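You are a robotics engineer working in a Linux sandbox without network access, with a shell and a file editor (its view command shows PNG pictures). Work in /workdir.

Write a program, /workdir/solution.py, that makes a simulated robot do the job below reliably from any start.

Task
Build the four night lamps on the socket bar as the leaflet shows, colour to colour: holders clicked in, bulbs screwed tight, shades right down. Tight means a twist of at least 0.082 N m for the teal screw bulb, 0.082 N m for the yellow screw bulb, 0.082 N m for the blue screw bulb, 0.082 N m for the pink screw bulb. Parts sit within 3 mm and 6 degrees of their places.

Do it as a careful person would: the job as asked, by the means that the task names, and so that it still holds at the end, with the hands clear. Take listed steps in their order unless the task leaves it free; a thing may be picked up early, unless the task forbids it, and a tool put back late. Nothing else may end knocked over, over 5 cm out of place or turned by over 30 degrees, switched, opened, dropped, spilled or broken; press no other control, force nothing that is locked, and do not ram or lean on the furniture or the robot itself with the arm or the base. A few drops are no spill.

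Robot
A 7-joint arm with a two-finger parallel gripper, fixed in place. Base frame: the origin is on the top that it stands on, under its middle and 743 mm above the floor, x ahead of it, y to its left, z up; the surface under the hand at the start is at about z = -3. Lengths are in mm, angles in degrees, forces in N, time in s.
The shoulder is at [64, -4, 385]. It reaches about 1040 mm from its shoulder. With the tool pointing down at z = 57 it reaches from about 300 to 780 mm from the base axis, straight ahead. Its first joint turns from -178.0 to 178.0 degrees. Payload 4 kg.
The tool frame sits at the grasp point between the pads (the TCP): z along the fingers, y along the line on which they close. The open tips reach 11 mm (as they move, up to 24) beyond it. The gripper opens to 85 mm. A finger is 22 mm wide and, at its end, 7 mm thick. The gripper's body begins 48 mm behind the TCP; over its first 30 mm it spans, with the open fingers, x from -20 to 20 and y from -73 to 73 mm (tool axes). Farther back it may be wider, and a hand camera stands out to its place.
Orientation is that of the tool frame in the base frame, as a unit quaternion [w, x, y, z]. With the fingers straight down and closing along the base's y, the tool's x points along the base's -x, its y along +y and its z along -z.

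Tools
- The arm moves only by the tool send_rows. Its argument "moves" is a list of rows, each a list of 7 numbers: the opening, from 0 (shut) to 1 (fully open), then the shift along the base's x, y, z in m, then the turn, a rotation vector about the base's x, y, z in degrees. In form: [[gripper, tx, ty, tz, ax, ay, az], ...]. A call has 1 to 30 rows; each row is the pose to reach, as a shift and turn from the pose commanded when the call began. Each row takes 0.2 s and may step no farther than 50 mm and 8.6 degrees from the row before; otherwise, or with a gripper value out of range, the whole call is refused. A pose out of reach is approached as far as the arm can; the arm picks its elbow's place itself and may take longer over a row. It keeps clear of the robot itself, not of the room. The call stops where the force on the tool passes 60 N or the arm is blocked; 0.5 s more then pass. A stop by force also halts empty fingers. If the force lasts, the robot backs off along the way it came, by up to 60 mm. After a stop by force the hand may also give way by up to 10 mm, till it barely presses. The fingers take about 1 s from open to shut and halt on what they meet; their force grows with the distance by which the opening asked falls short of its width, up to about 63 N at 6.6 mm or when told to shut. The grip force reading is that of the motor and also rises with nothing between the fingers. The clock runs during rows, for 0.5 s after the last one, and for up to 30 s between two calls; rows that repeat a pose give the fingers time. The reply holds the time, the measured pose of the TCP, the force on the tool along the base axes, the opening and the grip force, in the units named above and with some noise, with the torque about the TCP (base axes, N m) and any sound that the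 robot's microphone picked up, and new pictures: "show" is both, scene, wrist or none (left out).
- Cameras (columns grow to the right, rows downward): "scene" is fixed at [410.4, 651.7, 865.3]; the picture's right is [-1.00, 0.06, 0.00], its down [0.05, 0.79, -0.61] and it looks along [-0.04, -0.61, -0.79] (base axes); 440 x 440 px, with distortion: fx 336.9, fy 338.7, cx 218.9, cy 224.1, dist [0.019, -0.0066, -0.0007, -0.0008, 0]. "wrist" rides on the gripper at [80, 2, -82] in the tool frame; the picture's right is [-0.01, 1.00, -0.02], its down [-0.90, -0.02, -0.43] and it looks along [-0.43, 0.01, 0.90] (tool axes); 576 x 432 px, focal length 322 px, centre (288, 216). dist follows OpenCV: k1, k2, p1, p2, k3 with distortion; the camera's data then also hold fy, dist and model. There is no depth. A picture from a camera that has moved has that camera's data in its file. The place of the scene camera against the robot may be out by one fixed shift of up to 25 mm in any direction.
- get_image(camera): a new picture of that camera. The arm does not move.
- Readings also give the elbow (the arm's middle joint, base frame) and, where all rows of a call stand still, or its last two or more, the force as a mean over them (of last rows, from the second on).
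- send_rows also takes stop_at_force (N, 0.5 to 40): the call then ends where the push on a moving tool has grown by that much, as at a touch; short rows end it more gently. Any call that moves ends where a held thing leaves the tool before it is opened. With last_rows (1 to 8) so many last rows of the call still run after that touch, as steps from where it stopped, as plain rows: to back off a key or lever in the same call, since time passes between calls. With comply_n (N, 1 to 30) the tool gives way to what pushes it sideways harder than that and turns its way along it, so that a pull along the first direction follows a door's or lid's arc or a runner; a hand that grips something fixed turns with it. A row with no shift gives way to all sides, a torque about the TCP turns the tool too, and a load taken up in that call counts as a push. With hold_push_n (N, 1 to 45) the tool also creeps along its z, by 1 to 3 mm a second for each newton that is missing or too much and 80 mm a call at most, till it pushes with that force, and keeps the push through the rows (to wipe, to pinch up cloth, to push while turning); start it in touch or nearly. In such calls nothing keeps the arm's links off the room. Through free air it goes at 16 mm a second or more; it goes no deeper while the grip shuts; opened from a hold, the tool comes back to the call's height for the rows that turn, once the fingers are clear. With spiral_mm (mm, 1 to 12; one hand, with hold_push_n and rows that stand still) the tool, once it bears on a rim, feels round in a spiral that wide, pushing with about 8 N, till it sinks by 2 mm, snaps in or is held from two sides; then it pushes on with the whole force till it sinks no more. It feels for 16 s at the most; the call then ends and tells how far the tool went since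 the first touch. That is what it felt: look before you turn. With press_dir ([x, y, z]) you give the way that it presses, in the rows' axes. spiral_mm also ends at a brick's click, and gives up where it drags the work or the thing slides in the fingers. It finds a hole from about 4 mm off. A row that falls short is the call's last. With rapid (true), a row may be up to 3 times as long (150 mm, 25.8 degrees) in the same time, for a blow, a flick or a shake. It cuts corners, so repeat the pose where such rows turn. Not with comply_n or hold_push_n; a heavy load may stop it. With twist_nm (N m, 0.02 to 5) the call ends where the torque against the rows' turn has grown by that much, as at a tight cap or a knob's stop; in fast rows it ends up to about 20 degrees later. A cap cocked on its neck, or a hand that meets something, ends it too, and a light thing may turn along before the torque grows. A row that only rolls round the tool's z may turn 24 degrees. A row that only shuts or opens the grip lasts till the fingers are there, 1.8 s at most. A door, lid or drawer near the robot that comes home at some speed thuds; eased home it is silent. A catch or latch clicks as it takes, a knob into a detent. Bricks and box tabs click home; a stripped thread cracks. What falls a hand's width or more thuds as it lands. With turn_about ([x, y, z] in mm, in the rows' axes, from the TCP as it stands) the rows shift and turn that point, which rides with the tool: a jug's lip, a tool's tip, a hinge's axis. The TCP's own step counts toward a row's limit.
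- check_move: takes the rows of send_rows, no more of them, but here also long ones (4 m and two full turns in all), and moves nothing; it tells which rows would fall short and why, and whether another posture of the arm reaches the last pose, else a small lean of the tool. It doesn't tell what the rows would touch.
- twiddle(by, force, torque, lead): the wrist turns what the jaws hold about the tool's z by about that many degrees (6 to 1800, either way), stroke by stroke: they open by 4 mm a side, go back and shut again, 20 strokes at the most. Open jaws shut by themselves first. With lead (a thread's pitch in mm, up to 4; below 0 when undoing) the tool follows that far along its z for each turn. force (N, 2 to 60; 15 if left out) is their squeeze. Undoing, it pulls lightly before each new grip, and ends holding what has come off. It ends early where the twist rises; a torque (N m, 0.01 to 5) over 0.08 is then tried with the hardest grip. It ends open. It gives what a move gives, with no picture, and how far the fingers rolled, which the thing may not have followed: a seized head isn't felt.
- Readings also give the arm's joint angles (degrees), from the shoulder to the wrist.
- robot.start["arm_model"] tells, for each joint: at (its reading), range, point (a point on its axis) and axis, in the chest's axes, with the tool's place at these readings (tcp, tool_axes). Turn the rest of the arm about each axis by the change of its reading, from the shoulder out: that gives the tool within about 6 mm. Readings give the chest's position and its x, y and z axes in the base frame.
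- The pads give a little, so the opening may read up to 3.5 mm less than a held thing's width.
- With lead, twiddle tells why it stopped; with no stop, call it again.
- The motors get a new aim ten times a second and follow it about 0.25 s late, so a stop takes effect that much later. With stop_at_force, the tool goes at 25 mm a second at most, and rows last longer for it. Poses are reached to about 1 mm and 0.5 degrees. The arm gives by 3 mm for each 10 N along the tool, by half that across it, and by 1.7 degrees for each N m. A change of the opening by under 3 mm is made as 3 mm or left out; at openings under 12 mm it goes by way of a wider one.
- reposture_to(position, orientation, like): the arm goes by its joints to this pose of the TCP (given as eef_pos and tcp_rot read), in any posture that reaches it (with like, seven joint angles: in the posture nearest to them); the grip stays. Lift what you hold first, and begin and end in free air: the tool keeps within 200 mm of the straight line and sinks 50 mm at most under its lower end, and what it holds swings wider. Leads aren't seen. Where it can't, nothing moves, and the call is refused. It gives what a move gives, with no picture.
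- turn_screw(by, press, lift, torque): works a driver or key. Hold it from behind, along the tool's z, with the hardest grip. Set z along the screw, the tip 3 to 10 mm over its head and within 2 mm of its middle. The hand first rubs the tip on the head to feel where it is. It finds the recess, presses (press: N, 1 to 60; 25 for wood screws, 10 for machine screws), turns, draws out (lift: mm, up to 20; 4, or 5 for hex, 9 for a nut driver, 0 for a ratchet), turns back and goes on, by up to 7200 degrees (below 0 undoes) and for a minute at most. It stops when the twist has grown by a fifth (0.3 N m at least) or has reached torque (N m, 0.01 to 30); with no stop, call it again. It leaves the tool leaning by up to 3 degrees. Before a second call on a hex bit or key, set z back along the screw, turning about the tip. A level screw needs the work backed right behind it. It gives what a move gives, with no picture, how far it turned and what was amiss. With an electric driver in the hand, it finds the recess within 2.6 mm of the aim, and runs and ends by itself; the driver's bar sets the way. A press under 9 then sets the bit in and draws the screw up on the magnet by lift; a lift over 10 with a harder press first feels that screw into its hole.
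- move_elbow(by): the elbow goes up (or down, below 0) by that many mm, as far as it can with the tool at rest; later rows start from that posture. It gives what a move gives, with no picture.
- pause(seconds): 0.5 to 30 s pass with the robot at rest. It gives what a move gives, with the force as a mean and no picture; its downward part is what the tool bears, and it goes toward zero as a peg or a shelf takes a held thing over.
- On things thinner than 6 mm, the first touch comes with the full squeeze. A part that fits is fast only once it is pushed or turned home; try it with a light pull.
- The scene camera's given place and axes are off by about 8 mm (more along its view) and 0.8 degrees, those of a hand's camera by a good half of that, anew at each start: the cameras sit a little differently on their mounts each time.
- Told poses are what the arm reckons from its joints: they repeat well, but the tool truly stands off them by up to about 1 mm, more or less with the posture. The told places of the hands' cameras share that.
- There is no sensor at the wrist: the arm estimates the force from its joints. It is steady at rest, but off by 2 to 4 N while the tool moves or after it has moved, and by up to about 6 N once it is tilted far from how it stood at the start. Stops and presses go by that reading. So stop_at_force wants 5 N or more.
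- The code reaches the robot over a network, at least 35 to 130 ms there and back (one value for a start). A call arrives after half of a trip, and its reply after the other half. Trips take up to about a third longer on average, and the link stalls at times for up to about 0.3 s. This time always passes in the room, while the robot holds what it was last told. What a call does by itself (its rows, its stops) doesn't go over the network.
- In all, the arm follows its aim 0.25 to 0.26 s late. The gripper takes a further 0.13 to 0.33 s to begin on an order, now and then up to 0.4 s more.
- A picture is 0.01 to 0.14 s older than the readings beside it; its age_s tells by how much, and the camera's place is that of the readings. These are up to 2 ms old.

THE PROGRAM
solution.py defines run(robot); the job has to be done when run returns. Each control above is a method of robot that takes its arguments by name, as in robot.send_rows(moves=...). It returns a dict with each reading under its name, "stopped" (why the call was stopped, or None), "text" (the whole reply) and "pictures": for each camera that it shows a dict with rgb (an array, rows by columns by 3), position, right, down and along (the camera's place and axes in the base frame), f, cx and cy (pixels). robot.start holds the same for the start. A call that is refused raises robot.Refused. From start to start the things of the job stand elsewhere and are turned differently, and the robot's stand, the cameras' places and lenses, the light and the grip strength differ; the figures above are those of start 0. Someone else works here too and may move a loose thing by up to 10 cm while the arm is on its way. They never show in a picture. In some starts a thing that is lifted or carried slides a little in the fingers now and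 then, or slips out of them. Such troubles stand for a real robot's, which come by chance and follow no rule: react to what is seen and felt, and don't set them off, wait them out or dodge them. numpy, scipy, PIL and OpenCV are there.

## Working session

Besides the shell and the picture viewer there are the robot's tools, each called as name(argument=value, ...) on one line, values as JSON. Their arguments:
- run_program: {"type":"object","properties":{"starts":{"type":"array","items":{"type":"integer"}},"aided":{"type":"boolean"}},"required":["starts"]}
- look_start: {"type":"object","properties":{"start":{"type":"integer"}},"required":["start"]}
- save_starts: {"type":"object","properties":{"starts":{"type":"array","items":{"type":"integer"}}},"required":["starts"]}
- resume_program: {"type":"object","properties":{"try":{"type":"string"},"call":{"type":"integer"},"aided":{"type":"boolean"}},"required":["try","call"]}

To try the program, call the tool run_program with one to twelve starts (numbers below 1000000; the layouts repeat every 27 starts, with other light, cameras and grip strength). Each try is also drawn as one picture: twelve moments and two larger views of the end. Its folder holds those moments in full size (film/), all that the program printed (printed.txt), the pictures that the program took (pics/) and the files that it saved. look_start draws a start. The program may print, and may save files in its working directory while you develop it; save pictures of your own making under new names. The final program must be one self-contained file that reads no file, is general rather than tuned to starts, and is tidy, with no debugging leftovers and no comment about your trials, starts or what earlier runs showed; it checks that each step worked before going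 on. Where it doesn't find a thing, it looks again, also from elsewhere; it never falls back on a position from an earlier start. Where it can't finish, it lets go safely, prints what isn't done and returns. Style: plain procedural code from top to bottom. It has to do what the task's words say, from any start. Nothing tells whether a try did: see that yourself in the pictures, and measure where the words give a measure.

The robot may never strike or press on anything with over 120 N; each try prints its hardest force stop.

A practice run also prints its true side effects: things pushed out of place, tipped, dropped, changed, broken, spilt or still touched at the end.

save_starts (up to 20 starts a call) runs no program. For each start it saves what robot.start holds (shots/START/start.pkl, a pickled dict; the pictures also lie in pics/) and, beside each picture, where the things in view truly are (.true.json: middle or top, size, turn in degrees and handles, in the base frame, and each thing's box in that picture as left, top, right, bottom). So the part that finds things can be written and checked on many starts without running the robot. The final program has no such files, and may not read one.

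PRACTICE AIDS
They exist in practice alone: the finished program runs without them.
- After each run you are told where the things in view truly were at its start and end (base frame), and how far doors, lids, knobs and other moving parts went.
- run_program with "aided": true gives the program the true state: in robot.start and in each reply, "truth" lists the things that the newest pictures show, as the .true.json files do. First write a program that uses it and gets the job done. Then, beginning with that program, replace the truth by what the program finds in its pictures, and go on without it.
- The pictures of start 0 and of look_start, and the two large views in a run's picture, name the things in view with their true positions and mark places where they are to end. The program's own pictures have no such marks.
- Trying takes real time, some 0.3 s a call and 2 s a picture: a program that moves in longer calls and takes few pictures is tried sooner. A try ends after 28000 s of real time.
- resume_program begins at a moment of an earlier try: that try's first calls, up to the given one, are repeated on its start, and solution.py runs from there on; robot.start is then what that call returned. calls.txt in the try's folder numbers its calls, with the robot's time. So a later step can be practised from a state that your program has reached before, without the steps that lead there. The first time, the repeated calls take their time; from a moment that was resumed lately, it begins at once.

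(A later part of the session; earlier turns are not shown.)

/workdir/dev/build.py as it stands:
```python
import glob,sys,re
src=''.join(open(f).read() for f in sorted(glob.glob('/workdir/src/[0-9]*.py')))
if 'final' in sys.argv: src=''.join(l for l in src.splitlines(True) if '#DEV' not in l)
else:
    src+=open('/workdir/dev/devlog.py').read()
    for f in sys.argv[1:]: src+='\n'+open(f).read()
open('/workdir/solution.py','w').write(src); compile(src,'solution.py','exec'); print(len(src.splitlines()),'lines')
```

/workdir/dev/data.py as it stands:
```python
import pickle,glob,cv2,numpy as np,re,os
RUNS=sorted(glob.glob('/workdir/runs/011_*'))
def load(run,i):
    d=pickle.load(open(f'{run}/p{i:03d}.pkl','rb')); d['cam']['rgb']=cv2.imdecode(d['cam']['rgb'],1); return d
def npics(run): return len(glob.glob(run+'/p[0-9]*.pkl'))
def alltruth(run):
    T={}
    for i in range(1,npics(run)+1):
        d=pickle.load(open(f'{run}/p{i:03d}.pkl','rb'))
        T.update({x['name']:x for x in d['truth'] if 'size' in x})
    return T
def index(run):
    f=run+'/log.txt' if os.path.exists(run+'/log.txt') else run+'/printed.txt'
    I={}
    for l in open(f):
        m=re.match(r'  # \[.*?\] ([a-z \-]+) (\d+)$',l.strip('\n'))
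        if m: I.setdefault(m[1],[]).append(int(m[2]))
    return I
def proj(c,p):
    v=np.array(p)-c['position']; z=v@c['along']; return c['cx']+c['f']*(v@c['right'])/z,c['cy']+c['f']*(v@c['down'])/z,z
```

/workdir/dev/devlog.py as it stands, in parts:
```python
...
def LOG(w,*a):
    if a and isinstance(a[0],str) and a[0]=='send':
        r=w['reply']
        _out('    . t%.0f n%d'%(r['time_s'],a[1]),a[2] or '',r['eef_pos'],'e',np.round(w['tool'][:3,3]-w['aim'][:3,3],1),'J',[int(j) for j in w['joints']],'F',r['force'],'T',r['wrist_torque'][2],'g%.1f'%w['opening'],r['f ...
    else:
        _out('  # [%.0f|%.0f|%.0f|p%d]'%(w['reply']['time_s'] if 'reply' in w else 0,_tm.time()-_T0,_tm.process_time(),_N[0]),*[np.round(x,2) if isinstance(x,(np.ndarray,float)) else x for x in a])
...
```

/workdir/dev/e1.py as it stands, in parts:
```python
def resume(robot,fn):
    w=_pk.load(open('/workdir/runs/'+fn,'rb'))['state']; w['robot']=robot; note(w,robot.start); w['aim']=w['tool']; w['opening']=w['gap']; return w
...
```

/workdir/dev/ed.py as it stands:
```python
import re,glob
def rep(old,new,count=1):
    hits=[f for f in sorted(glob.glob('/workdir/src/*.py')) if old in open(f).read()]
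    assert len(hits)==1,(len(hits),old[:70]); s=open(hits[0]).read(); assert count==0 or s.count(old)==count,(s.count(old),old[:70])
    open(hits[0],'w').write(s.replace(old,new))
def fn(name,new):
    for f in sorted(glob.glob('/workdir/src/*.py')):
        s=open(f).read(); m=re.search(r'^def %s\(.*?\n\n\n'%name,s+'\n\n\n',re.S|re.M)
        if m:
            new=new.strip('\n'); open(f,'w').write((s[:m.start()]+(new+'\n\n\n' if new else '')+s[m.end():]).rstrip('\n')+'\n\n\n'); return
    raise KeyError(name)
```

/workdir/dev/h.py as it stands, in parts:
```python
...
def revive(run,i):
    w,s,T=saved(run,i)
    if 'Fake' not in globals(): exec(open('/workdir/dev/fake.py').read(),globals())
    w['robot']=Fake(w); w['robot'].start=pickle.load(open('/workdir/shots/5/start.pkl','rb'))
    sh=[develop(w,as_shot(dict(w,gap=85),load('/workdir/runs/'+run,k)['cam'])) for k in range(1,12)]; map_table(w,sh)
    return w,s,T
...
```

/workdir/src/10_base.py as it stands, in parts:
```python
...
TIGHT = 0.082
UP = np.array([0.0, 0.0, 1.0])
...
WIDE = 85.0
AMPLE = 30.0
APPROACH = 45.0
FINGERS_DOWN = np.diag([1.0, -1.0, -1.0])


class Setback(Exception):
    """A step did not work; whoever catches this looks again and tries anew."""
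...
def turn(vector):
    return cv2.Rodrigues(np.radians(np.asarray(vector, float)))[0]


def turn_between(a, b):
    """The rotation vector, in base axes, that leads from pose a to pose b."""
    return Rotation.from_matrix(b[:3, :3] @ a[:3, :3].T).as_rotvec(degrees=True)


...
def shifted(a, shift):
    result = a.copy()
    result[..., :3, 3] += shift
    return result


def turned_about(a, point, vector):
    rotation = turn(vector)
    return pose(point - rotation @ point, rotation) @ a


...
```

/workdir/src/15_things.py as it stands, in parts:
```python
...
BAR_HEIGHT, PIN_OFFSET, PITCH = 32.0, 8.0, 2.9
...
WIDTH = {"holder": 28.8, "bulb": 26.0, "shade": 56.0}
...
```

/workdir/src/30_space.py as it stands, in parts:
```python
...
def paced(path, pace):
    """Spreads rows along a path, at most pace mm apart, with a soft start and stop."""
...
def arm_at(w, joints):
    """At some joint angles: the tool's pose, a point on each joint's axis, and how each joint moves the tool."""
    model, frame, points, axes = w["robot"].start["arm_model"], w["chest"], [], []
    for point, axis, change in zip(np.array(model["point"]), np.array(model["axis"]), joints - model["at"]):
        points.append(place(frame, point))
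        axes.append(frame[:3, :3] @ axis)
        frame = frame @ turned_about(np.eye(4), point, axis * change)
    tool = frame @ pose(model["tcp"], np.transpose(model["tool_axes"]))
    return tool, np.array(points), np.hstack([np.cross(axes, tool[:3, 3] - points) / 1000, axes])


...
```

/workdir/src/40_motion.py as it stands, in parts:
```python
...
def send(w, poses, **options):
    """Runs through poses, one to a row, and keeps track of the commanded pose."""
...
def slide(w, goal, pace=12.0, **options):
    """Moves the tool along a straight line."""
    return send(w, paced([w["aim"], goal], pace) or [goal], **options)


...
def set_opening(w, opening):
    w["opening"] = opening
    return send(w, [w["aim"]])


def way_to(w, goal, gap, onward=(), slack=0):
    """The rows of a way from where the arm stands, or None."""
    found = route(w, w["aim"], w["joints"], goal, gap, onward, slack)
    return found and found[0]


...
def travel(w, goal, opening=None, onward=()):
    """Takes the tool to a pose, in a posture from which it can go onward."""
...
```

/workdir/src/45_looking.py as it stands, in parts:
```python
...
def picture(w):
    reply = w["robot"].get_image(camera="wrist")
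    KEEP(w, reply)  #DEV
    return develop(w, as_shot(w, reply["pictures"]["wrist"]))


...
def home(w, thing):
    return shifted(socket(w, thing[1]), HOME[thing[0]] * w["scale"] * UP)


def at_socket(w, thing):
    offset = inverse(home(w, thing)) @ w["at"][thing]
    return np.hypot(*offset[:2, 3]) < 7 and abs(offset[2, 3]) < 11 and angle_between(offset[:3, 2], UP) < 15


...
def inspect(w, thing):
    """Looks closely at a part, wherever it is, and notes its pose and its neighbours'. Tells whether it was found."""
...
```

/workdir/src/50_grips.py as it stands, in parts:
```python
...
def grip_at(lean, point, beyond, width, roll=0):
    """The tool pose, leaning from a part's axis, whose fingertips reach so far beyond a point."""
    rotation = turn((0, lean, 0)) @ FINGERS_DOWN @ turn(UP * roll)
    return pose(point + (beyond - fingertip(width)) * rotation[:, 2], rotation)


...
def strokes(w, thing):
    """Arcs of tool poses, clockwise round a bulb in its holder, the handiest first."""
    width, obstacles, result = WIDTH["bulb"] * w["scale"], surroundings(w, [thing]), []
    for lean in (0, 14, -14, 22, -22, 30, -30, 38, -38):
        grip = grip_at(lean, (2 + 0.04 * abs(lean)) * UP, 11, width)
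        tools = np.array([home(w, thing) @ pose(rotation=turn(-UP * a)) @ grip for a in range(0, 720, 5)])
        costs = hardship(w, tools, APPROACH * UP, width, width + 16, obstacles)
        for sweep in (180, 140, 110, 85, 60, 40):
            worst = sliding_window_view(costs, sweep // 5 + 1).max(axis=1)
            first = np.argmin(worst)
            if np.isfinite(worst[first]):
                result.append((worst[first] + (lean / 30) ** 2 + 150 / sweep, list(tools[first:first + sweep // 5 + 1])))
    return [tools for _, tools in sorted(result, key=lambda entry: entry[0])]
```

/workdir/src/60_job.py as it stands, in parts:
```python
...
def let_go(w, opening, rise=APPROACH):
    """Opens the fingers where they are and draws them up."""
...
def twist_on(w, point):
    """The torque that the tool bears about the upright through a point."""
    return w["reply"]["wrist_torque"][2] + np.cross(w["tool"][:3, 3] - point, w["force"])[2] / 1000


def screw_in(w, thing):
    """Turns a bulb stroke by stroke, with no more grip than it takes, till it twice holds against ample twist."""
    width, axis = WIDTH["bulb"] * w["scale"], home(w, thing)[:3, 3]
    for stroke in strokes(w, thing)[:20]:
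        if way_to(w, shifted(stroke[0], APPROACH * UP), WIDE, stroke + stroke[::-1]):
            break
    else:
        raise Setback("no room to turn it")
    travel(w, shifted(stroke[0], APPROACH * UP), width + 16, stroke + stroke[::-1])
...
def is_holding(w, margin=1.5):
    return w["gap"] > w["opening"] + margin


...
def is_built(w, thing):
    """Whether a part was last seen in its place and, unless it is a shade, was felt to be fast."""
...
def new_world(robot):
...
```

```bash
cd /workdir && grep -n " 51[0-9]\.\| 50[0-9]\." runs/017_start68/calls.txt | cut -c1-120 | head; cat > dev/resume.py <<'EOF'
import pickle as _p2, base64 as _b64
def revived(robot):
    w=new_world(robot); keep={k:w[k] for k in('robot','reply','tool','aim','gap','joints','force')}
    w.update(_p2.loads(_b64.b64decode(_STATE))); w.update(keep); w['opening']=w['gap']; w['bare']=w['bare'].astype(float)
    return w
EOF
cat > dev/mkstate.py <<'EOF'
exec(open('/workdir/dev/h.py').read()); import base64
w,s,T=revive(sys.argv[1],int(sys.argv[2])); w.pop('robot'); w['bare']=np.minimum(w['bare'],255).astype(np.uint8)
open('/tmp/state.py','w').write('_STATE=%r\n'%base64.b64encode(pickle.dumps(w)))
EOF
python3 dev/mkstate.py 017_start68 63; cat > /tmp/x.py <<'EOF'
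def run(robot):
    w=revived(robot); thing=('bulb',0); width, axis = WIDTH["bulb"] * w["scale"], home(w, thing)[:3, 3]
    start=w['aim']; R=lambda:'%.2f/%.0f'%(twist_on(w,axis),w['force'][2])
    def at(a,push): return shifted(turned_about(start,axis,-UP*a),-UP*(push+PITCH*a/360))
    total=0; a=0; hits=0
    for k in range(45):
        b=R(); set_opening(w,width-3.2); send(w,[w['aim']]); c=R()
        send(w,[at(a,4)]*2); d=R()
        end=min(a+112,140); r=send(w,[at(x,4) for x in np.arange(a+4,end+3.9,4)]+[at(end,4)]*2,twist_nm=0.2); e=R()
        now=-turn_between(start,w['tool'])[2]; total+=now-a; a=now; gap=w['gap']; z=w['tool'][2,3]
        set_opening(w,width+9); send(w,[w['aim']]); f=R(); tw=float(e.split('/')[0])-float(f.split('/')[0])
        print('%4.0f'%total,b,c,d,e,f,'tw %.2f'%tw,'dz %.1f'%(w['tool'][2,3]-z),(r['stopped'] or '')[:(18 if k>2 else 150)])
        if tw>0.25:
            hits+=1; picture(w); print([(x['centre'],x['yaw']) for n,x in w['truth'].items() if n in('socket bar','teal screw bulb')])
            if hits==4: break
        if a>125: send(w,[at(x,0) for x in np.linspace(a,0,20)]); a=0
        else: send(w,[at(a,0)])
EOF
python3 dev/build.py /tmp/state.py dev/resume.py /tmp/x.py
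```

```text
234:234 500.2 s send_rows
235:235 501.4 s send_rows
236:236 502.9 s send_rows
237:237 505.1 s send_rows
238:238 506.7 s send_rows
239:239 506.7 s get_image
240:240 509.6 s send_rows
241:241 509.6 s get_image
242:242 513.8 s send_rows
243:243 516.6 s send_rows
1867 lines
```

resume_program(try="017_start68", call=243, aided=true)

```text
start 68: the program crashed; ended at 517 s after 0 calls; force stops 0; side effects: the hand isn't clear of lamps bulb teal; picture: runs/018_start68/film.png
truly, at the start (base frame, mm): socket bar middle [231.0, 185.0, 6.0], turned -90.0 degrees; teal mini shade middle [298.0, -335.0, 22.0], turned -33.0 degrees; yellow mini shade middle [182.0, -103.0, 30.0], turned -100.0 degrees; pink mini shade middle [307.0, -125.0, 30.0], turned 31.0 degrees; teal plug-in holder middle [212.0, 454.0, 26.0], turned -92.0 degrees; teal screw bulb middle [307.0, 564.0, 12.0], turned -67.0 degrees; yellow plug-in holder middle [398.0, 411.0, 10.0], turned -83.0 degrees; yellow screw bulb middle [156.0, 536.0, 26.0], turned -110.0 degrees; blue plug-in holder middle [153.0, 456.0, 26.0], turned -92.0 degrees; blue screw bulb middle [384.0, 568.0, 4.0], turned 123.0 degrees; pink plug-in holder middle [271.0, 452.0, 26.0], turned -92.0 degrees; pink screw bulb middle [227.0, 607.0, 4.0], turned 24.0 degrees; night lamp leaflet middle [453.0, 165.0, 115.0], turned -91.0 degrees
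truly, at the end (base frame, mm): socket bar middle [232.0, 184.0, 6.0], turned -89.0 degrees; teal mini shade middle [298.0, -335.0, 22.0], turned -33.0 degrees; yellow mini shade middle [182.0, -103.0, 30.0], turned -100.0 degrees; pink mini shade middle [307.0, -125.0, 30.0], turned 31.0 degrees; teal plug-in holder middle [230.0, 321.0, 31.0], turned -89.0 degrees; teal screw bulb middle [230.0, 322.0, 73.0], turned 76.0 degrees; yellow plug-in holder middle [231.0, 230.0, 31.0], turned 91.0 degrees; yellow screw bulb middle [157.0, 536.0, 26.0], turned -111.0 degrees; blue plug-in holder middle [233.0, 139.0, 31.0], turned -89.0 degrees; blue screw bulb middle [384.0, 568.0, 4.0], turned 123.0 degrees; pink plug-in holder middle [234.0, 48.0, 31.0], turned -89.0 degrees; pink screw bulb middle [227.0, 607.0, 4.0], turned 24.0 degrees; bulb board middle [243.0, 492.0, 4.0], turned -92.0 degrees; night lamp leaflet middle [453.0, 165.0, 115.0], turned -91.0 degrees
Traceback (most recent call last):
  File "solution.py", line 1852, in run
    w=revived(robot); thing=('bulb',0); width, axis = WIDTH["bulb"] * w["scale"], home(w, thing)[:3, 3]
  File "solution.py", line 1847, in revived
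    w=new_world(robot); keep={k:w[k] for k in('robot','reply','tool','aim','gap','joints','force')}
  File "solution.py", line 1761, in new_world
    w["mount"] = w["told mount"] = inverse(w["tool"]) @ camera_pose(robot.start["pictures"]["wrist"])
                                                                    ~~~~~~~~~~~~~~~~~~~~~~~^^^^^^^^^
KeyError: 'wrist'
```

```bash
cd /workdir && python3 - <<'EOF'
import pickle
S=pickle.load(open('/workdir/shots/5/start.pkl','rb'))
s=open('dev/resume.py').read().replace("    w=new_world(robot);","    robot.start={'arm_model':%r,**robot.start,**robot.get_image(camera='wrist')}\n    w=new_world(robot);"%S['arm_model'])
open('dev/resume.py','w').write(s)
EOF
python3 dev/build.py /tmp/state.py dev/resume.py /tmp/x.py
```

```text
1868 lines
```

resume_program(try="017_start68", call=243, aided=true)

```text
start 68: the program ran to its end; ended at 897 s after 316 calls; force stops 0; side effects: the hand isn't clear of lamps bulb teal; picture: runs/019_start68/film.png
truly, at the start (base frame, mm): socket bar middle [231.0, 185.0, 6.0], turned -90.0 degrees; teal mini shade middle [298.0, -335.0, 22.0], turned -33.0 degrees; yellow mini shade middle [182.0, -103.0, 30.0], turned -100.0 degrees; pink mini shade middle [307.0, -125.0, 30.0], turned 31.0 degrees; teal plug-in holder middle [212.0, 454.0, 26.0], turned -92.0 degrees; teal screw bulb middle [307.0, 564.0, 12.0], turned -67.0 degrees; yellow plug-in holder middle [398.0, 411.0, 10.0], turned -83.0 degrees; yellow screw bulb middle [156.0, 536.0, 26.0], turned -110.0 degrees; blue plug-in holder middle [153.0, 456.0, 26.0], turned -92.0 degrees; blue screw bulb middle [384.0, 568.0, 4.0], turned 123.0 degrees; pink plug-in holder middle [271.0, 452.0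, 26.0], turned -92.0 degrees; pink screw bulb middle [227.0, 607.0, 4.0], turned 24.0 degrees; night lamp leaflet middle [453.0, 165.0, 115.0], turned -91.0 degrees
truly, at the end (base frame, mm): socket bar middle [230.0, 185.0, 6.0], turned -89.0 degrees; teal mini shade middle [298.0, -335.0, 22.0], turned -33.0 degrees; yellow mini shade middle [182.0, -103.0, 30.0], turned -100.0 degrees; pink mini shade middle [307.0, -125.0, 30.0], turned 31.0 degrees; teal plug-in holder middle [226.0, 322.0, 31.0], turned -89.0 degrees; teal screw bulb middle [227.0, 322.0, 66.0], turned -64.0 degrees; yellow plug-in holder middle [229.0, 231.0, 31.0], turned 91.0 degrees; yellow screw bulb middle [157.0, 536.0, 26.0], turned -111.0 degrees; blue plug-in holder middle [231.0, 140.0, 31.0], turned -89.0 degrees; blue screw bulb middle [384.0, 568.0, 4.0], turned 123.0 degrees; pink plug-in holder middle [233.0, 49.0, 31.0], turned -89.0 degrees; pink screw bulb middle [227.0, 607.0, 4.0], turned 24.0 degrees; bulb board middle [243.0, 492.0, 4.0], turned -92.0 degrees; night lamp leaflet middle [453.0, 165.0, 115.0], turned -91.0 degrees
/0 tw 0.01 dz -0.2 
 861 0.02/1 0.05/1 0.05/11 0.02/1 0.07/1 tw -0.05 dz -0.2 stopped in row 7: 
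 868 0.05/1 0.03/2 0.03/11 0.17/-0 0.19/-1 tw -0.02 dz 0.0 stopped in row 4: 
 871 0.19/-1 0.10/-2 0.10/8 -0.04/0 -0.02/-0 tw -0.02 dz 0.0 stopped in row 3: 
 873 -0.00/-0 -0.02/-0 -0.00/9 0.09/1 0.07/1 tw 0.02 dz 0.0 stopped in row 3: 
 875 0.03/0 0.00/1 -0.02/10 0.24/2 0.15/1 tw 0.09 dz 0.0 stopped in row 2: 
 877 0.18/1 0.19/1 0.18/11 0.16/0 0.17/-2 tw -0.01 dz 0.0 stopped in row 2: 
 880 0.19/-1 0.19/-0 0.20/7 0.16/-0 0.18/-1 tw -0.02 dz -0.1 stopped in row 3: 
 883 0.19/-1 0.16/-0 0.17/9 0.02/1 0.02/1 tw 0.00 dz 0.0 stopped in row 3: 
 885 0.02/0 -0.03/0 -0.03/10 0.10/1 0.14/0 tw -0.04 dz -0.1 stopped in row 2: 
 888 0.13/0 0.13/1 0.13/10 0.10/0 0.14/-0 tw -0.04 dz 0.0 stopped in row 3: 
 900 0.17/0 0.15/1 0.15/11 0.12/2 0.10/1 tw 0.02 dz 0.0 stopped in row 4: 
 902 0.11/1 0.11/1 0.10/11 0.14/1 0.14/0 tw 0.00 dz 0.0 stopped in row 2: 
 904 0.09/0 0.08/0 0.07/8 0.17/-0 0.06/-0 tw 0.11 dz 0.0 stopped in row 2: 
 906 0.07/-0 0.04/0 0.04/10 -0.03/2 0.00/2 tw -0.03 dz 0.0 stopped in row 2: 
 908 0.02/2 0.01/2 0.02/12 0.12/-0 0.09/-0 tw 0.03 dz 0.0 stopped in row 2: 
 911 0.09/-0 0.10/-0 0.09/9 -0.09/1 -0.06/0 tw -0.03 dz 0.0 stopped in row 2: 
 914 -0.04/0 0.07/1 0.07/10 -0.09/0 -0.07/0 tw -0.02 dz 0.0 stopped in row 3: 
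 917 -0.09/0 -0.09/0 -0.09/10 -0.06/2 -0.03/2 tw -0.03 dz 0.0 stopped in row 3: 
 920 0.01/2 0.00/2 0.00/12 0.10/1 0.13/0 tw -0.03 dz -0.1 stopped in row 3: 
 929 0.13/0 0.15/1 0.14/10 0.01/2 0.03/1 tw -0.02 dz -0.1 stopped in row 4: 
 933 0.07/0 0.18/2 0.17/11 0.09/2 0.08/1 tw 0.01 dz 0.0 stopped in row 3: 
 935 -0.01/1 -0.03/1 -0.01/11 0.07/1 0.06/0 tw 0.01 dz 0.0 stopped in row 2: 
 937 0.05/0 0.06/1 0.06/10 0.00/0 0.02/0 tw -0.02 dz 0.0 stopped in row 2: 
 940 0.02/0 0.03/0 0.04/10 -0.06/1 -0.05/1 tw -0.01 dz -0.1 stopped in row 2: 
 943 -0.05/1 -0.06/1 -0.05/10 -0.06/2 -0.03/1 tw -0.03 dz 0.0 stopped in row 3: 
 946 0.07/0 0.08/1 0.07/10 -0.05/-1 0.00/-1 tw -0.05 dz 0.0 stopped in row 3: 
 950 0.01/-1 -0.02/-1 0.00/8 0.04/-1 0.06/-0 tw -0.02 dz -0.1 stopped in row 3: 
 953 0.04/0 0.05/1 0.03/10 0.19/1 0.20/0 tw -0.01 dz 0.0 stopped in row 3: 
 958 0.19/0 0.20/0 0.20/10 0.15/2 0.18/2 tw -0.03 dz 0.0 stopped in row 3: 
 961 0.14/1 0.16/1 0.18/11 0.10/1 0.08/1 tw 0.02 dz 0.0 stopped in row 3: 
 963 0.10/1 0.06/0 0.07/10 0.16/1 0.16/0 tw 0.00 dz 0.0 stopped in row 3: 
 966 0.17/0 0.15/0 0.15/10 0.17/1 0.11/1 tw 0.06 dz -0.1 stopped in row 3:
```

```bash
cd /workdir && head -16 runs/019_start68/printed.txt; grep twist_nm runs/019_start68/log.txt | sed -n '12,13p' | cut -c1-250; grep -rhoi "stopped in row [0-9]*: the t[a-z].*" runs/00*/printed.txt | sort | uniq -c | sort -rn | head -3 | cut -c1-300
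```

```text
 112 0.15/-0 0.14/0 0.13/10 0.02/11 0.03/0 tw -0.01 dz 0.0 
 140 0.02/0 0.08/0 0.07/10 0.19/11 0.23/1 tw -0.04 dz 0.0 
 147 -0.09/0 -0.09/1 -0.09/11 0.07/0 0.06/-0 tw 0.01 dz -0.1 stopped in row 4: the torque grew by the amount asked; the commanded pose is now the measured one
 189 0.05/-1 0.04/-1 0.03/9 0.20/2 0.20/1 tw 0.00 dz 0.0 stopped in row 12:
 280 0.20/1 0.19/1 0.19/8 0.18/7 0.18/-1 tw 0.00 dz 0.0 
 391 0.08/-2 0.09/-2 0.08/8 -0.04/12 -0.04/2 tw 0.00 dz 0.0 
 420 -0.04/2 0.05/2 0.05/12 0.18/10 0.20/-0 tw -0.02 dz 0.0 
 531 0.08/-0 0.10/-0 0.10/10 0.05/10 0.05/-1 tw 0.00 dz 0.0 
 560 0.04/-1 0.06/-0 0.05/10 0.07/9 0.09/-2 tw -0.02 dz 0.0 
 671 0.12/-0 0.13/-0 0.13/10 0.24/10 0.23/-0 tw 0.01 dz 0.0 
 699 0.22/-0 0.22/-1 0.22/9 0.14/10 0.14/-1 tw 0.00 dz 0.0 
 795 0.06/-1 0.06/-0 0.07/10 0.07/1 0.08/0 tw -0.01 dz -0.1 stopped in row 26:
 839 0.05/-0 0.06/0 0.06/10 0.19/10 0.18/0 tw 0.01 dz -0.2 
 861 0.02/1 0.05/1 0.05/11 0.02/1 0.07/1 tw -0.05 dz -0.2 stopped in row 7: 
 868 0.05/1 0.03/2 0.03/11 0.17/-0 0.19/-1 tw -0.02 dz 0.0 stopped in row 4: 
 871 0.19/-1 0.10/-2 0.10/8 -0.04/0 -0.02/-0 tw -0.02 dz 0.0 stopped in row 3: 
    . t665 n30 {'twist_nm': 0.2} [228.3, 320.8, 90.5] e [0. 0. 0.] J [64, 41, 3, 123, -8, 16, -19] F [-1.2, -0.3, 0.9] T 0.07 g21.4 24.5 21.9  stopped in row 26: the torque grew by the amount asked; the  
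    . t674 n13 {'twist_nm': 0.2} [229.4, 321.9, 90.3] e [ 0.4 -0.2  3.9] J [70, 41, 11, 123, -26, 18, -45] F [-1.9, -1.5, 10.4] T 0.19 g21.4 24.5 19.0   
      1 stopped in row 5: the torque grew by the amount asked; the commanded pose is now the measured one
      1 stopped in row 3: the torque grew by the amount asked; the commanded pose is now the measured one
      1 stopped in row 2: the torque grew by the amount asked; the commanded pose is now the measured one
```

```bash
cd /workdir && cat > /tmp/e.py <<'EOF'
exec(open('/workdir/dev/ed.py').read())
fn('screw_in','''
def turn_bulb(w, axis, squeeze, angles, **options):
    """Grips the bulb, turns it on and lets go; it bears down meanwhile, lest the loose bar turn along.

    Returns the twist that the bulb put up at the end, or the limit if that stopped the turn.
    """
    width, start = WIDTH["bulb"] * w["scale"], w["aim"]
    set_opening(w, width - squeeze)
    send(w, [start] + [shifted(start, -BEARING_DOWN * UP)] * 2)
    if not is_holding(w, 0.7):
        raise Setback("the fingers did not close on it")
    idle = twist_on(w, axis)
    rows = [shifted(turned_about(start, axis, -UP * a), -(BEARING_DOWN + PITCH * a / 360) * UP) for a in angles]
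    stopped = send(w, rows + rows[-1:] * 2, **options)["stopped"]
    if stopped and "torque" not in stopped:
        raise Setback("the turn was cut short (%s)" % stopped.split(";")[0])
    twist = twist_on(w, axis)
    set_opening(w, width + 9)
    send(w, [w["aim"]])
    LOG(w, "turned", angles[-1], squeeze, bool(stopped), twist - idle, twist - twist_on(w, axis))  #DEV
    return options["twist_nm"] if stopped else twist - max(idle, twist_on(w, axis))


def is_tight(w, axis):
    """Tries the bulb with short twists, and with a harder grip only if the fingers slip on it."""
    start = w["aim"]
    for squeeze, angle in ((4.5, 2), (6.5, 3), (9, 4), (9, 5)):
        twist = turn_bulb(w, axis, squeeze, range(1, angle + 1))
        send(w, [start])
        if not 0.4 * TIGHT < twist < 2.3 * TIGHT:
            break
    return twist > 1.4 * TIGHT


def screw_in(w, thing):
    """Turns a bulb stroke by stroke, with a light grip, till it holds against ample twist."""
    width, axis = WIDTH["bulb"] * w["scale"], home(w, thing)[:3, 3]
    for stroke in strokes(w, thing)[:20]:
        if way_to(w, shifted(stroke[0], APPROACH * UP), WIDE, stroke + stroke[::-1]):
            break
    else:
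        raise Setback("no room to turn it")
    travel(w, shifted(stroke[0], APPROACH * UP), width + 16, stroke + stroke[::-1])
    if slide(w, stroke[0], 5, stop_at_force=12)["stopped"]:
        raise Setback("the fingers met something")
    step, turned = 0, 0
    while turned < 1600 and thing not in w["fast"]:
        twist = turn_bulb(w, axis, 3.2, np.arange(4, 5 * (len(stroke) - step) - 4, 4), twist_nm=0.2)
        reached = np.argmin([np.linalg.norm(turn_between(w["tool"], tool)) for tool in stroke])
        turned += 5 * max(reached - step, 6)
        step = reached if reached < len(stroke) - 6 else 0
        send(w, paced([w["aim"], *stroke[step:reached + 1][::-1]], 10))
        if (twist > 0.6 * TIGHT or turned > 600) and is_tight(w, axis):
            w["fast"].add(thing)
    let_go(w, width + 12)
    w["at"][thing] = home(w, thing)
''')
rep('''APPROACH = 45.0
''','''APPROACH = 45.0
BEARING_DOWN = 4.0
''')
rep('''grip = grip_at(lean, (2 + 0.04 * abs(lean)) * UP, 11, width)''','''grip = grip_at(lean, (3.5 + 0.06 * abs(lean)) * UP, 11, width)''')
EOF
python3 /tmp/e.py; cat > /tmp/x.py <<'EOF'
def run(robot):
    w=revived(robot); thing=[t for t in w['at'] if t[0]=='bulb' and at_socket(w,t) and t not in w['fast']][0]
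    slide(w,shifted(w['aim'],45*UP)); screw_in(w,thing); inspect(w,thing); print(is_built(w,thing))
    print(''.join(l for l in open('log.txt') if '#' in l or 'ERR' in l))
EOF
python3 dev/build.py /tmp/state.py dev/resume.py /tmp/x.py; for s in 45 46; do grep -n -m1 -B11 "stroke" runs/015_start$s/log.txt | grep "seated\|stop_at" | cut -c1-100; done
```

```text
1878 lines
374-  # [394|411|38|p61] seated ('bulb', 0) 0.65 [-0.1  -0.13  6.83]
377-    . t401 n11 {'stop_at_force': 12} [355.1, 343.5, 94.7] e [ 0.5 -0.2 -0.9] J [30, 50, -29, 104
428-  # [492|501|59|p67] seated ('bulb', 0) 0.68 [-1.07 -0.74  5.53]
431-    . t497 n11 {'stop_at_force': 12} [472.4, 93.8, 104.3] e [-0.1 -0.  -0.4] J [-11, 49, -35, 11
```

resume_program(try="017_start68", call=243, aided=true)

```text
start 68: the program ran to its end; ended at 744 s after 139 calls; force stops 0; side effects: none; picture: runs/020_start68/film.png
truly, at the start (base frame, mm): socket bar middle [231.0, 185.0, 6.0], turned -90.0 degrees; teal mini shade middle [298.0, -335.0, 22.0], turned -33.0 degrees; yellow mini shade middle [182.0, -103.0, 30.0], turned -100.0 degrees; pink mini shade middle [307.0, -125.0, 30.0], turned 31.0 degrees; teal plug-in holder middle [212.0, 454.0, 26.0], turned -92.0 degrees; teal screw bulb middle [307.0, 564.0, 12.0], turned -67.0 degrees; yellow plug-in holder middle [398.0, 411.0, 10.0], turned -83.0 degrees; yellow screw bulb middle [156.0, 536.0, 26.0], turned -110.0 degrees; blue plug-in holder middle [153.0, 456.0, 26.0], turned -92.0 degrees; blue screw bulb middle [384.0, 568.0, 4.0], turned 123.0 degrees; pink plug-in holder middle [271.0, 452.0, 26.0], turned -92.0 degrees; pink screw bulb middle [227.0, 607.0, 4.0], turned 24.0 degrees; night lamp leaflet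 middle [453.0, 165.0, 115.0], turned -91.0 degrees
truly, at the end (base frame, mm): socket bar middle [232.0, 185.0, 6.0], turned -89.0 degrees; teal mini shade middle [298.0, -335.0, 22.0], turned -33.0 degrees; yellow mini shade middle [182.0, -103.0, 30.0], turned -100.0 degrees; pink mini shade middle [307.0, -125.0, 30.0], turned 31.0 degrees; teal plug-in holder middle [230.0, 321.0, 31.0], turned -89.0 degrees; teal screw bulb middle [230.0, 322.0, 66.0], turned -64.0 degrees; yellow plug-in holder middle [231.0, 230.0, 31.0], turned 91.0 degrees; yellow screw bulb middle [157.0, 536.0, 26.0], turned -111.0 degrees; blue plug-in holder middle [233.0, 140.0, 31.0], turned -89.0 degrees; blue screw bulb middle [384.0, 568.0, 4.0], turned 123.0 degrees; pink plug-in holder middle [234.0, 49.0, 31.0], turned -89.0 degrees; pink screw bulb middle [227.0, 607.0, 4.0], turned 24.0 degrees; night lamp leaflet middle [453.0, 165.0, 115.0], turned -91.0 degrees; bulb board middle [243.0, 492.0, 4.0], turned -92.0 degrees
True
  # [529|13|1|p0] turned 140 3.2 True 0.28 -0.0
  # [536|21|1|p0] turned 2 4.5 False 0.0 0.01
  # [550|42|1|p0] turned 124 3.2 False -0.19 0.01
  # [563|57|1|p0] turned 140 3.2 True 0.14 -0.02
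  # [571|66|1|p0] turned 2 4.5 False 0.16 0.02
  # [582|83|1|p0] turned 88 3.2 False -0.32 0.01
  # [592|93|1|p0] turned 140 3.2 True 0.36 0.0
  # [599|101|1|p0] turned 2 4.5 False -0.03 0.01
  # [615|126|1|p0] turned 124 3.2 False -0.07 -0.0
  # [630|146|1|p0] turned 140 3.2 True 0.15 -0.0
  # [640|157|1|p0] turned 2 4.5 False -0.0 -0.0
  # [651|173|1|p0] turned 140 3.2 True 0.25 -0.01
  # [659|182|1|p0] turned 2 4.5 False 0.01 0.01
  # [668|198|1|p0] turned 64 3.2 False -0.0 -0.01
  # [679|211|1|p0] turned 2 4.5 False 0.04 0.02
  # [688|225|1|p0] turned 140 3.2 True 0.08 -0.01
  # [695|235|1|p0] turned 2 4.5 False -0.0 0.02
  # [707|256|1|p0] turned 104 3.2 False -0.05 0.02
  # [718|268|1|p0] turned 2 4.5 False -0.04 -0.01
  # [726|280|1|p0] turned 140 3.2 True -0.03 -0.01
  # [734|289|1|p0] turned 2 4.5 False 0.28 0.19
  # [744|296|1|p2] bar 0.87 [ 0.34 -0.53 -0.34] -0.05
      ERR ('bar', 5) at [233. 185.  22.] err [ 0.5 -0.4  1.3] tilt 0.0/0 yawerr -0.0
  # [744|296|1|p2] seated ('bulb', 0) 0.74 [-0.64 -0.49  0.07]
      ERR ('bulb', 0) at [230. 321.  76.] err [-0.2 -0.7  0.8] tilt 0.0/0
```

```bash
cd /workdir && ls && ls runs 2>/dev/null | tail -30; wc -l src/*; python3 dev/build.py && python3 dev/flakes.py | grep -v "unused local"
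```

```text
dev
pics
runs
shots
solution.py
src
start0
view
014_start56
014_start57
014_start60
015_start45
015_start46
015_start52
015_start56
015_start57
015_start60
015_start61
015_start62
015_start64
015_start65
015_start67
015_start70
017_start106
017_start43
017_start52
017_start56
017_start58
017_start59
017_start61
017_start63
017_start66
017_start68
017_start71
017_start76
018_start68
019_start68
020_start68
  125 src/10_base.py
   86 src/15_things.py
  191 src/20_sight.py
  240 src/25_finding.py
  275 src/30_space.py
  156 src/40_motion.py
  214 src/45_looking.py
  175 src/50_grips.py
  369 src/60_job.py
 1831 total
1864 lines
unused ['run', 'wall']
longest 130
```

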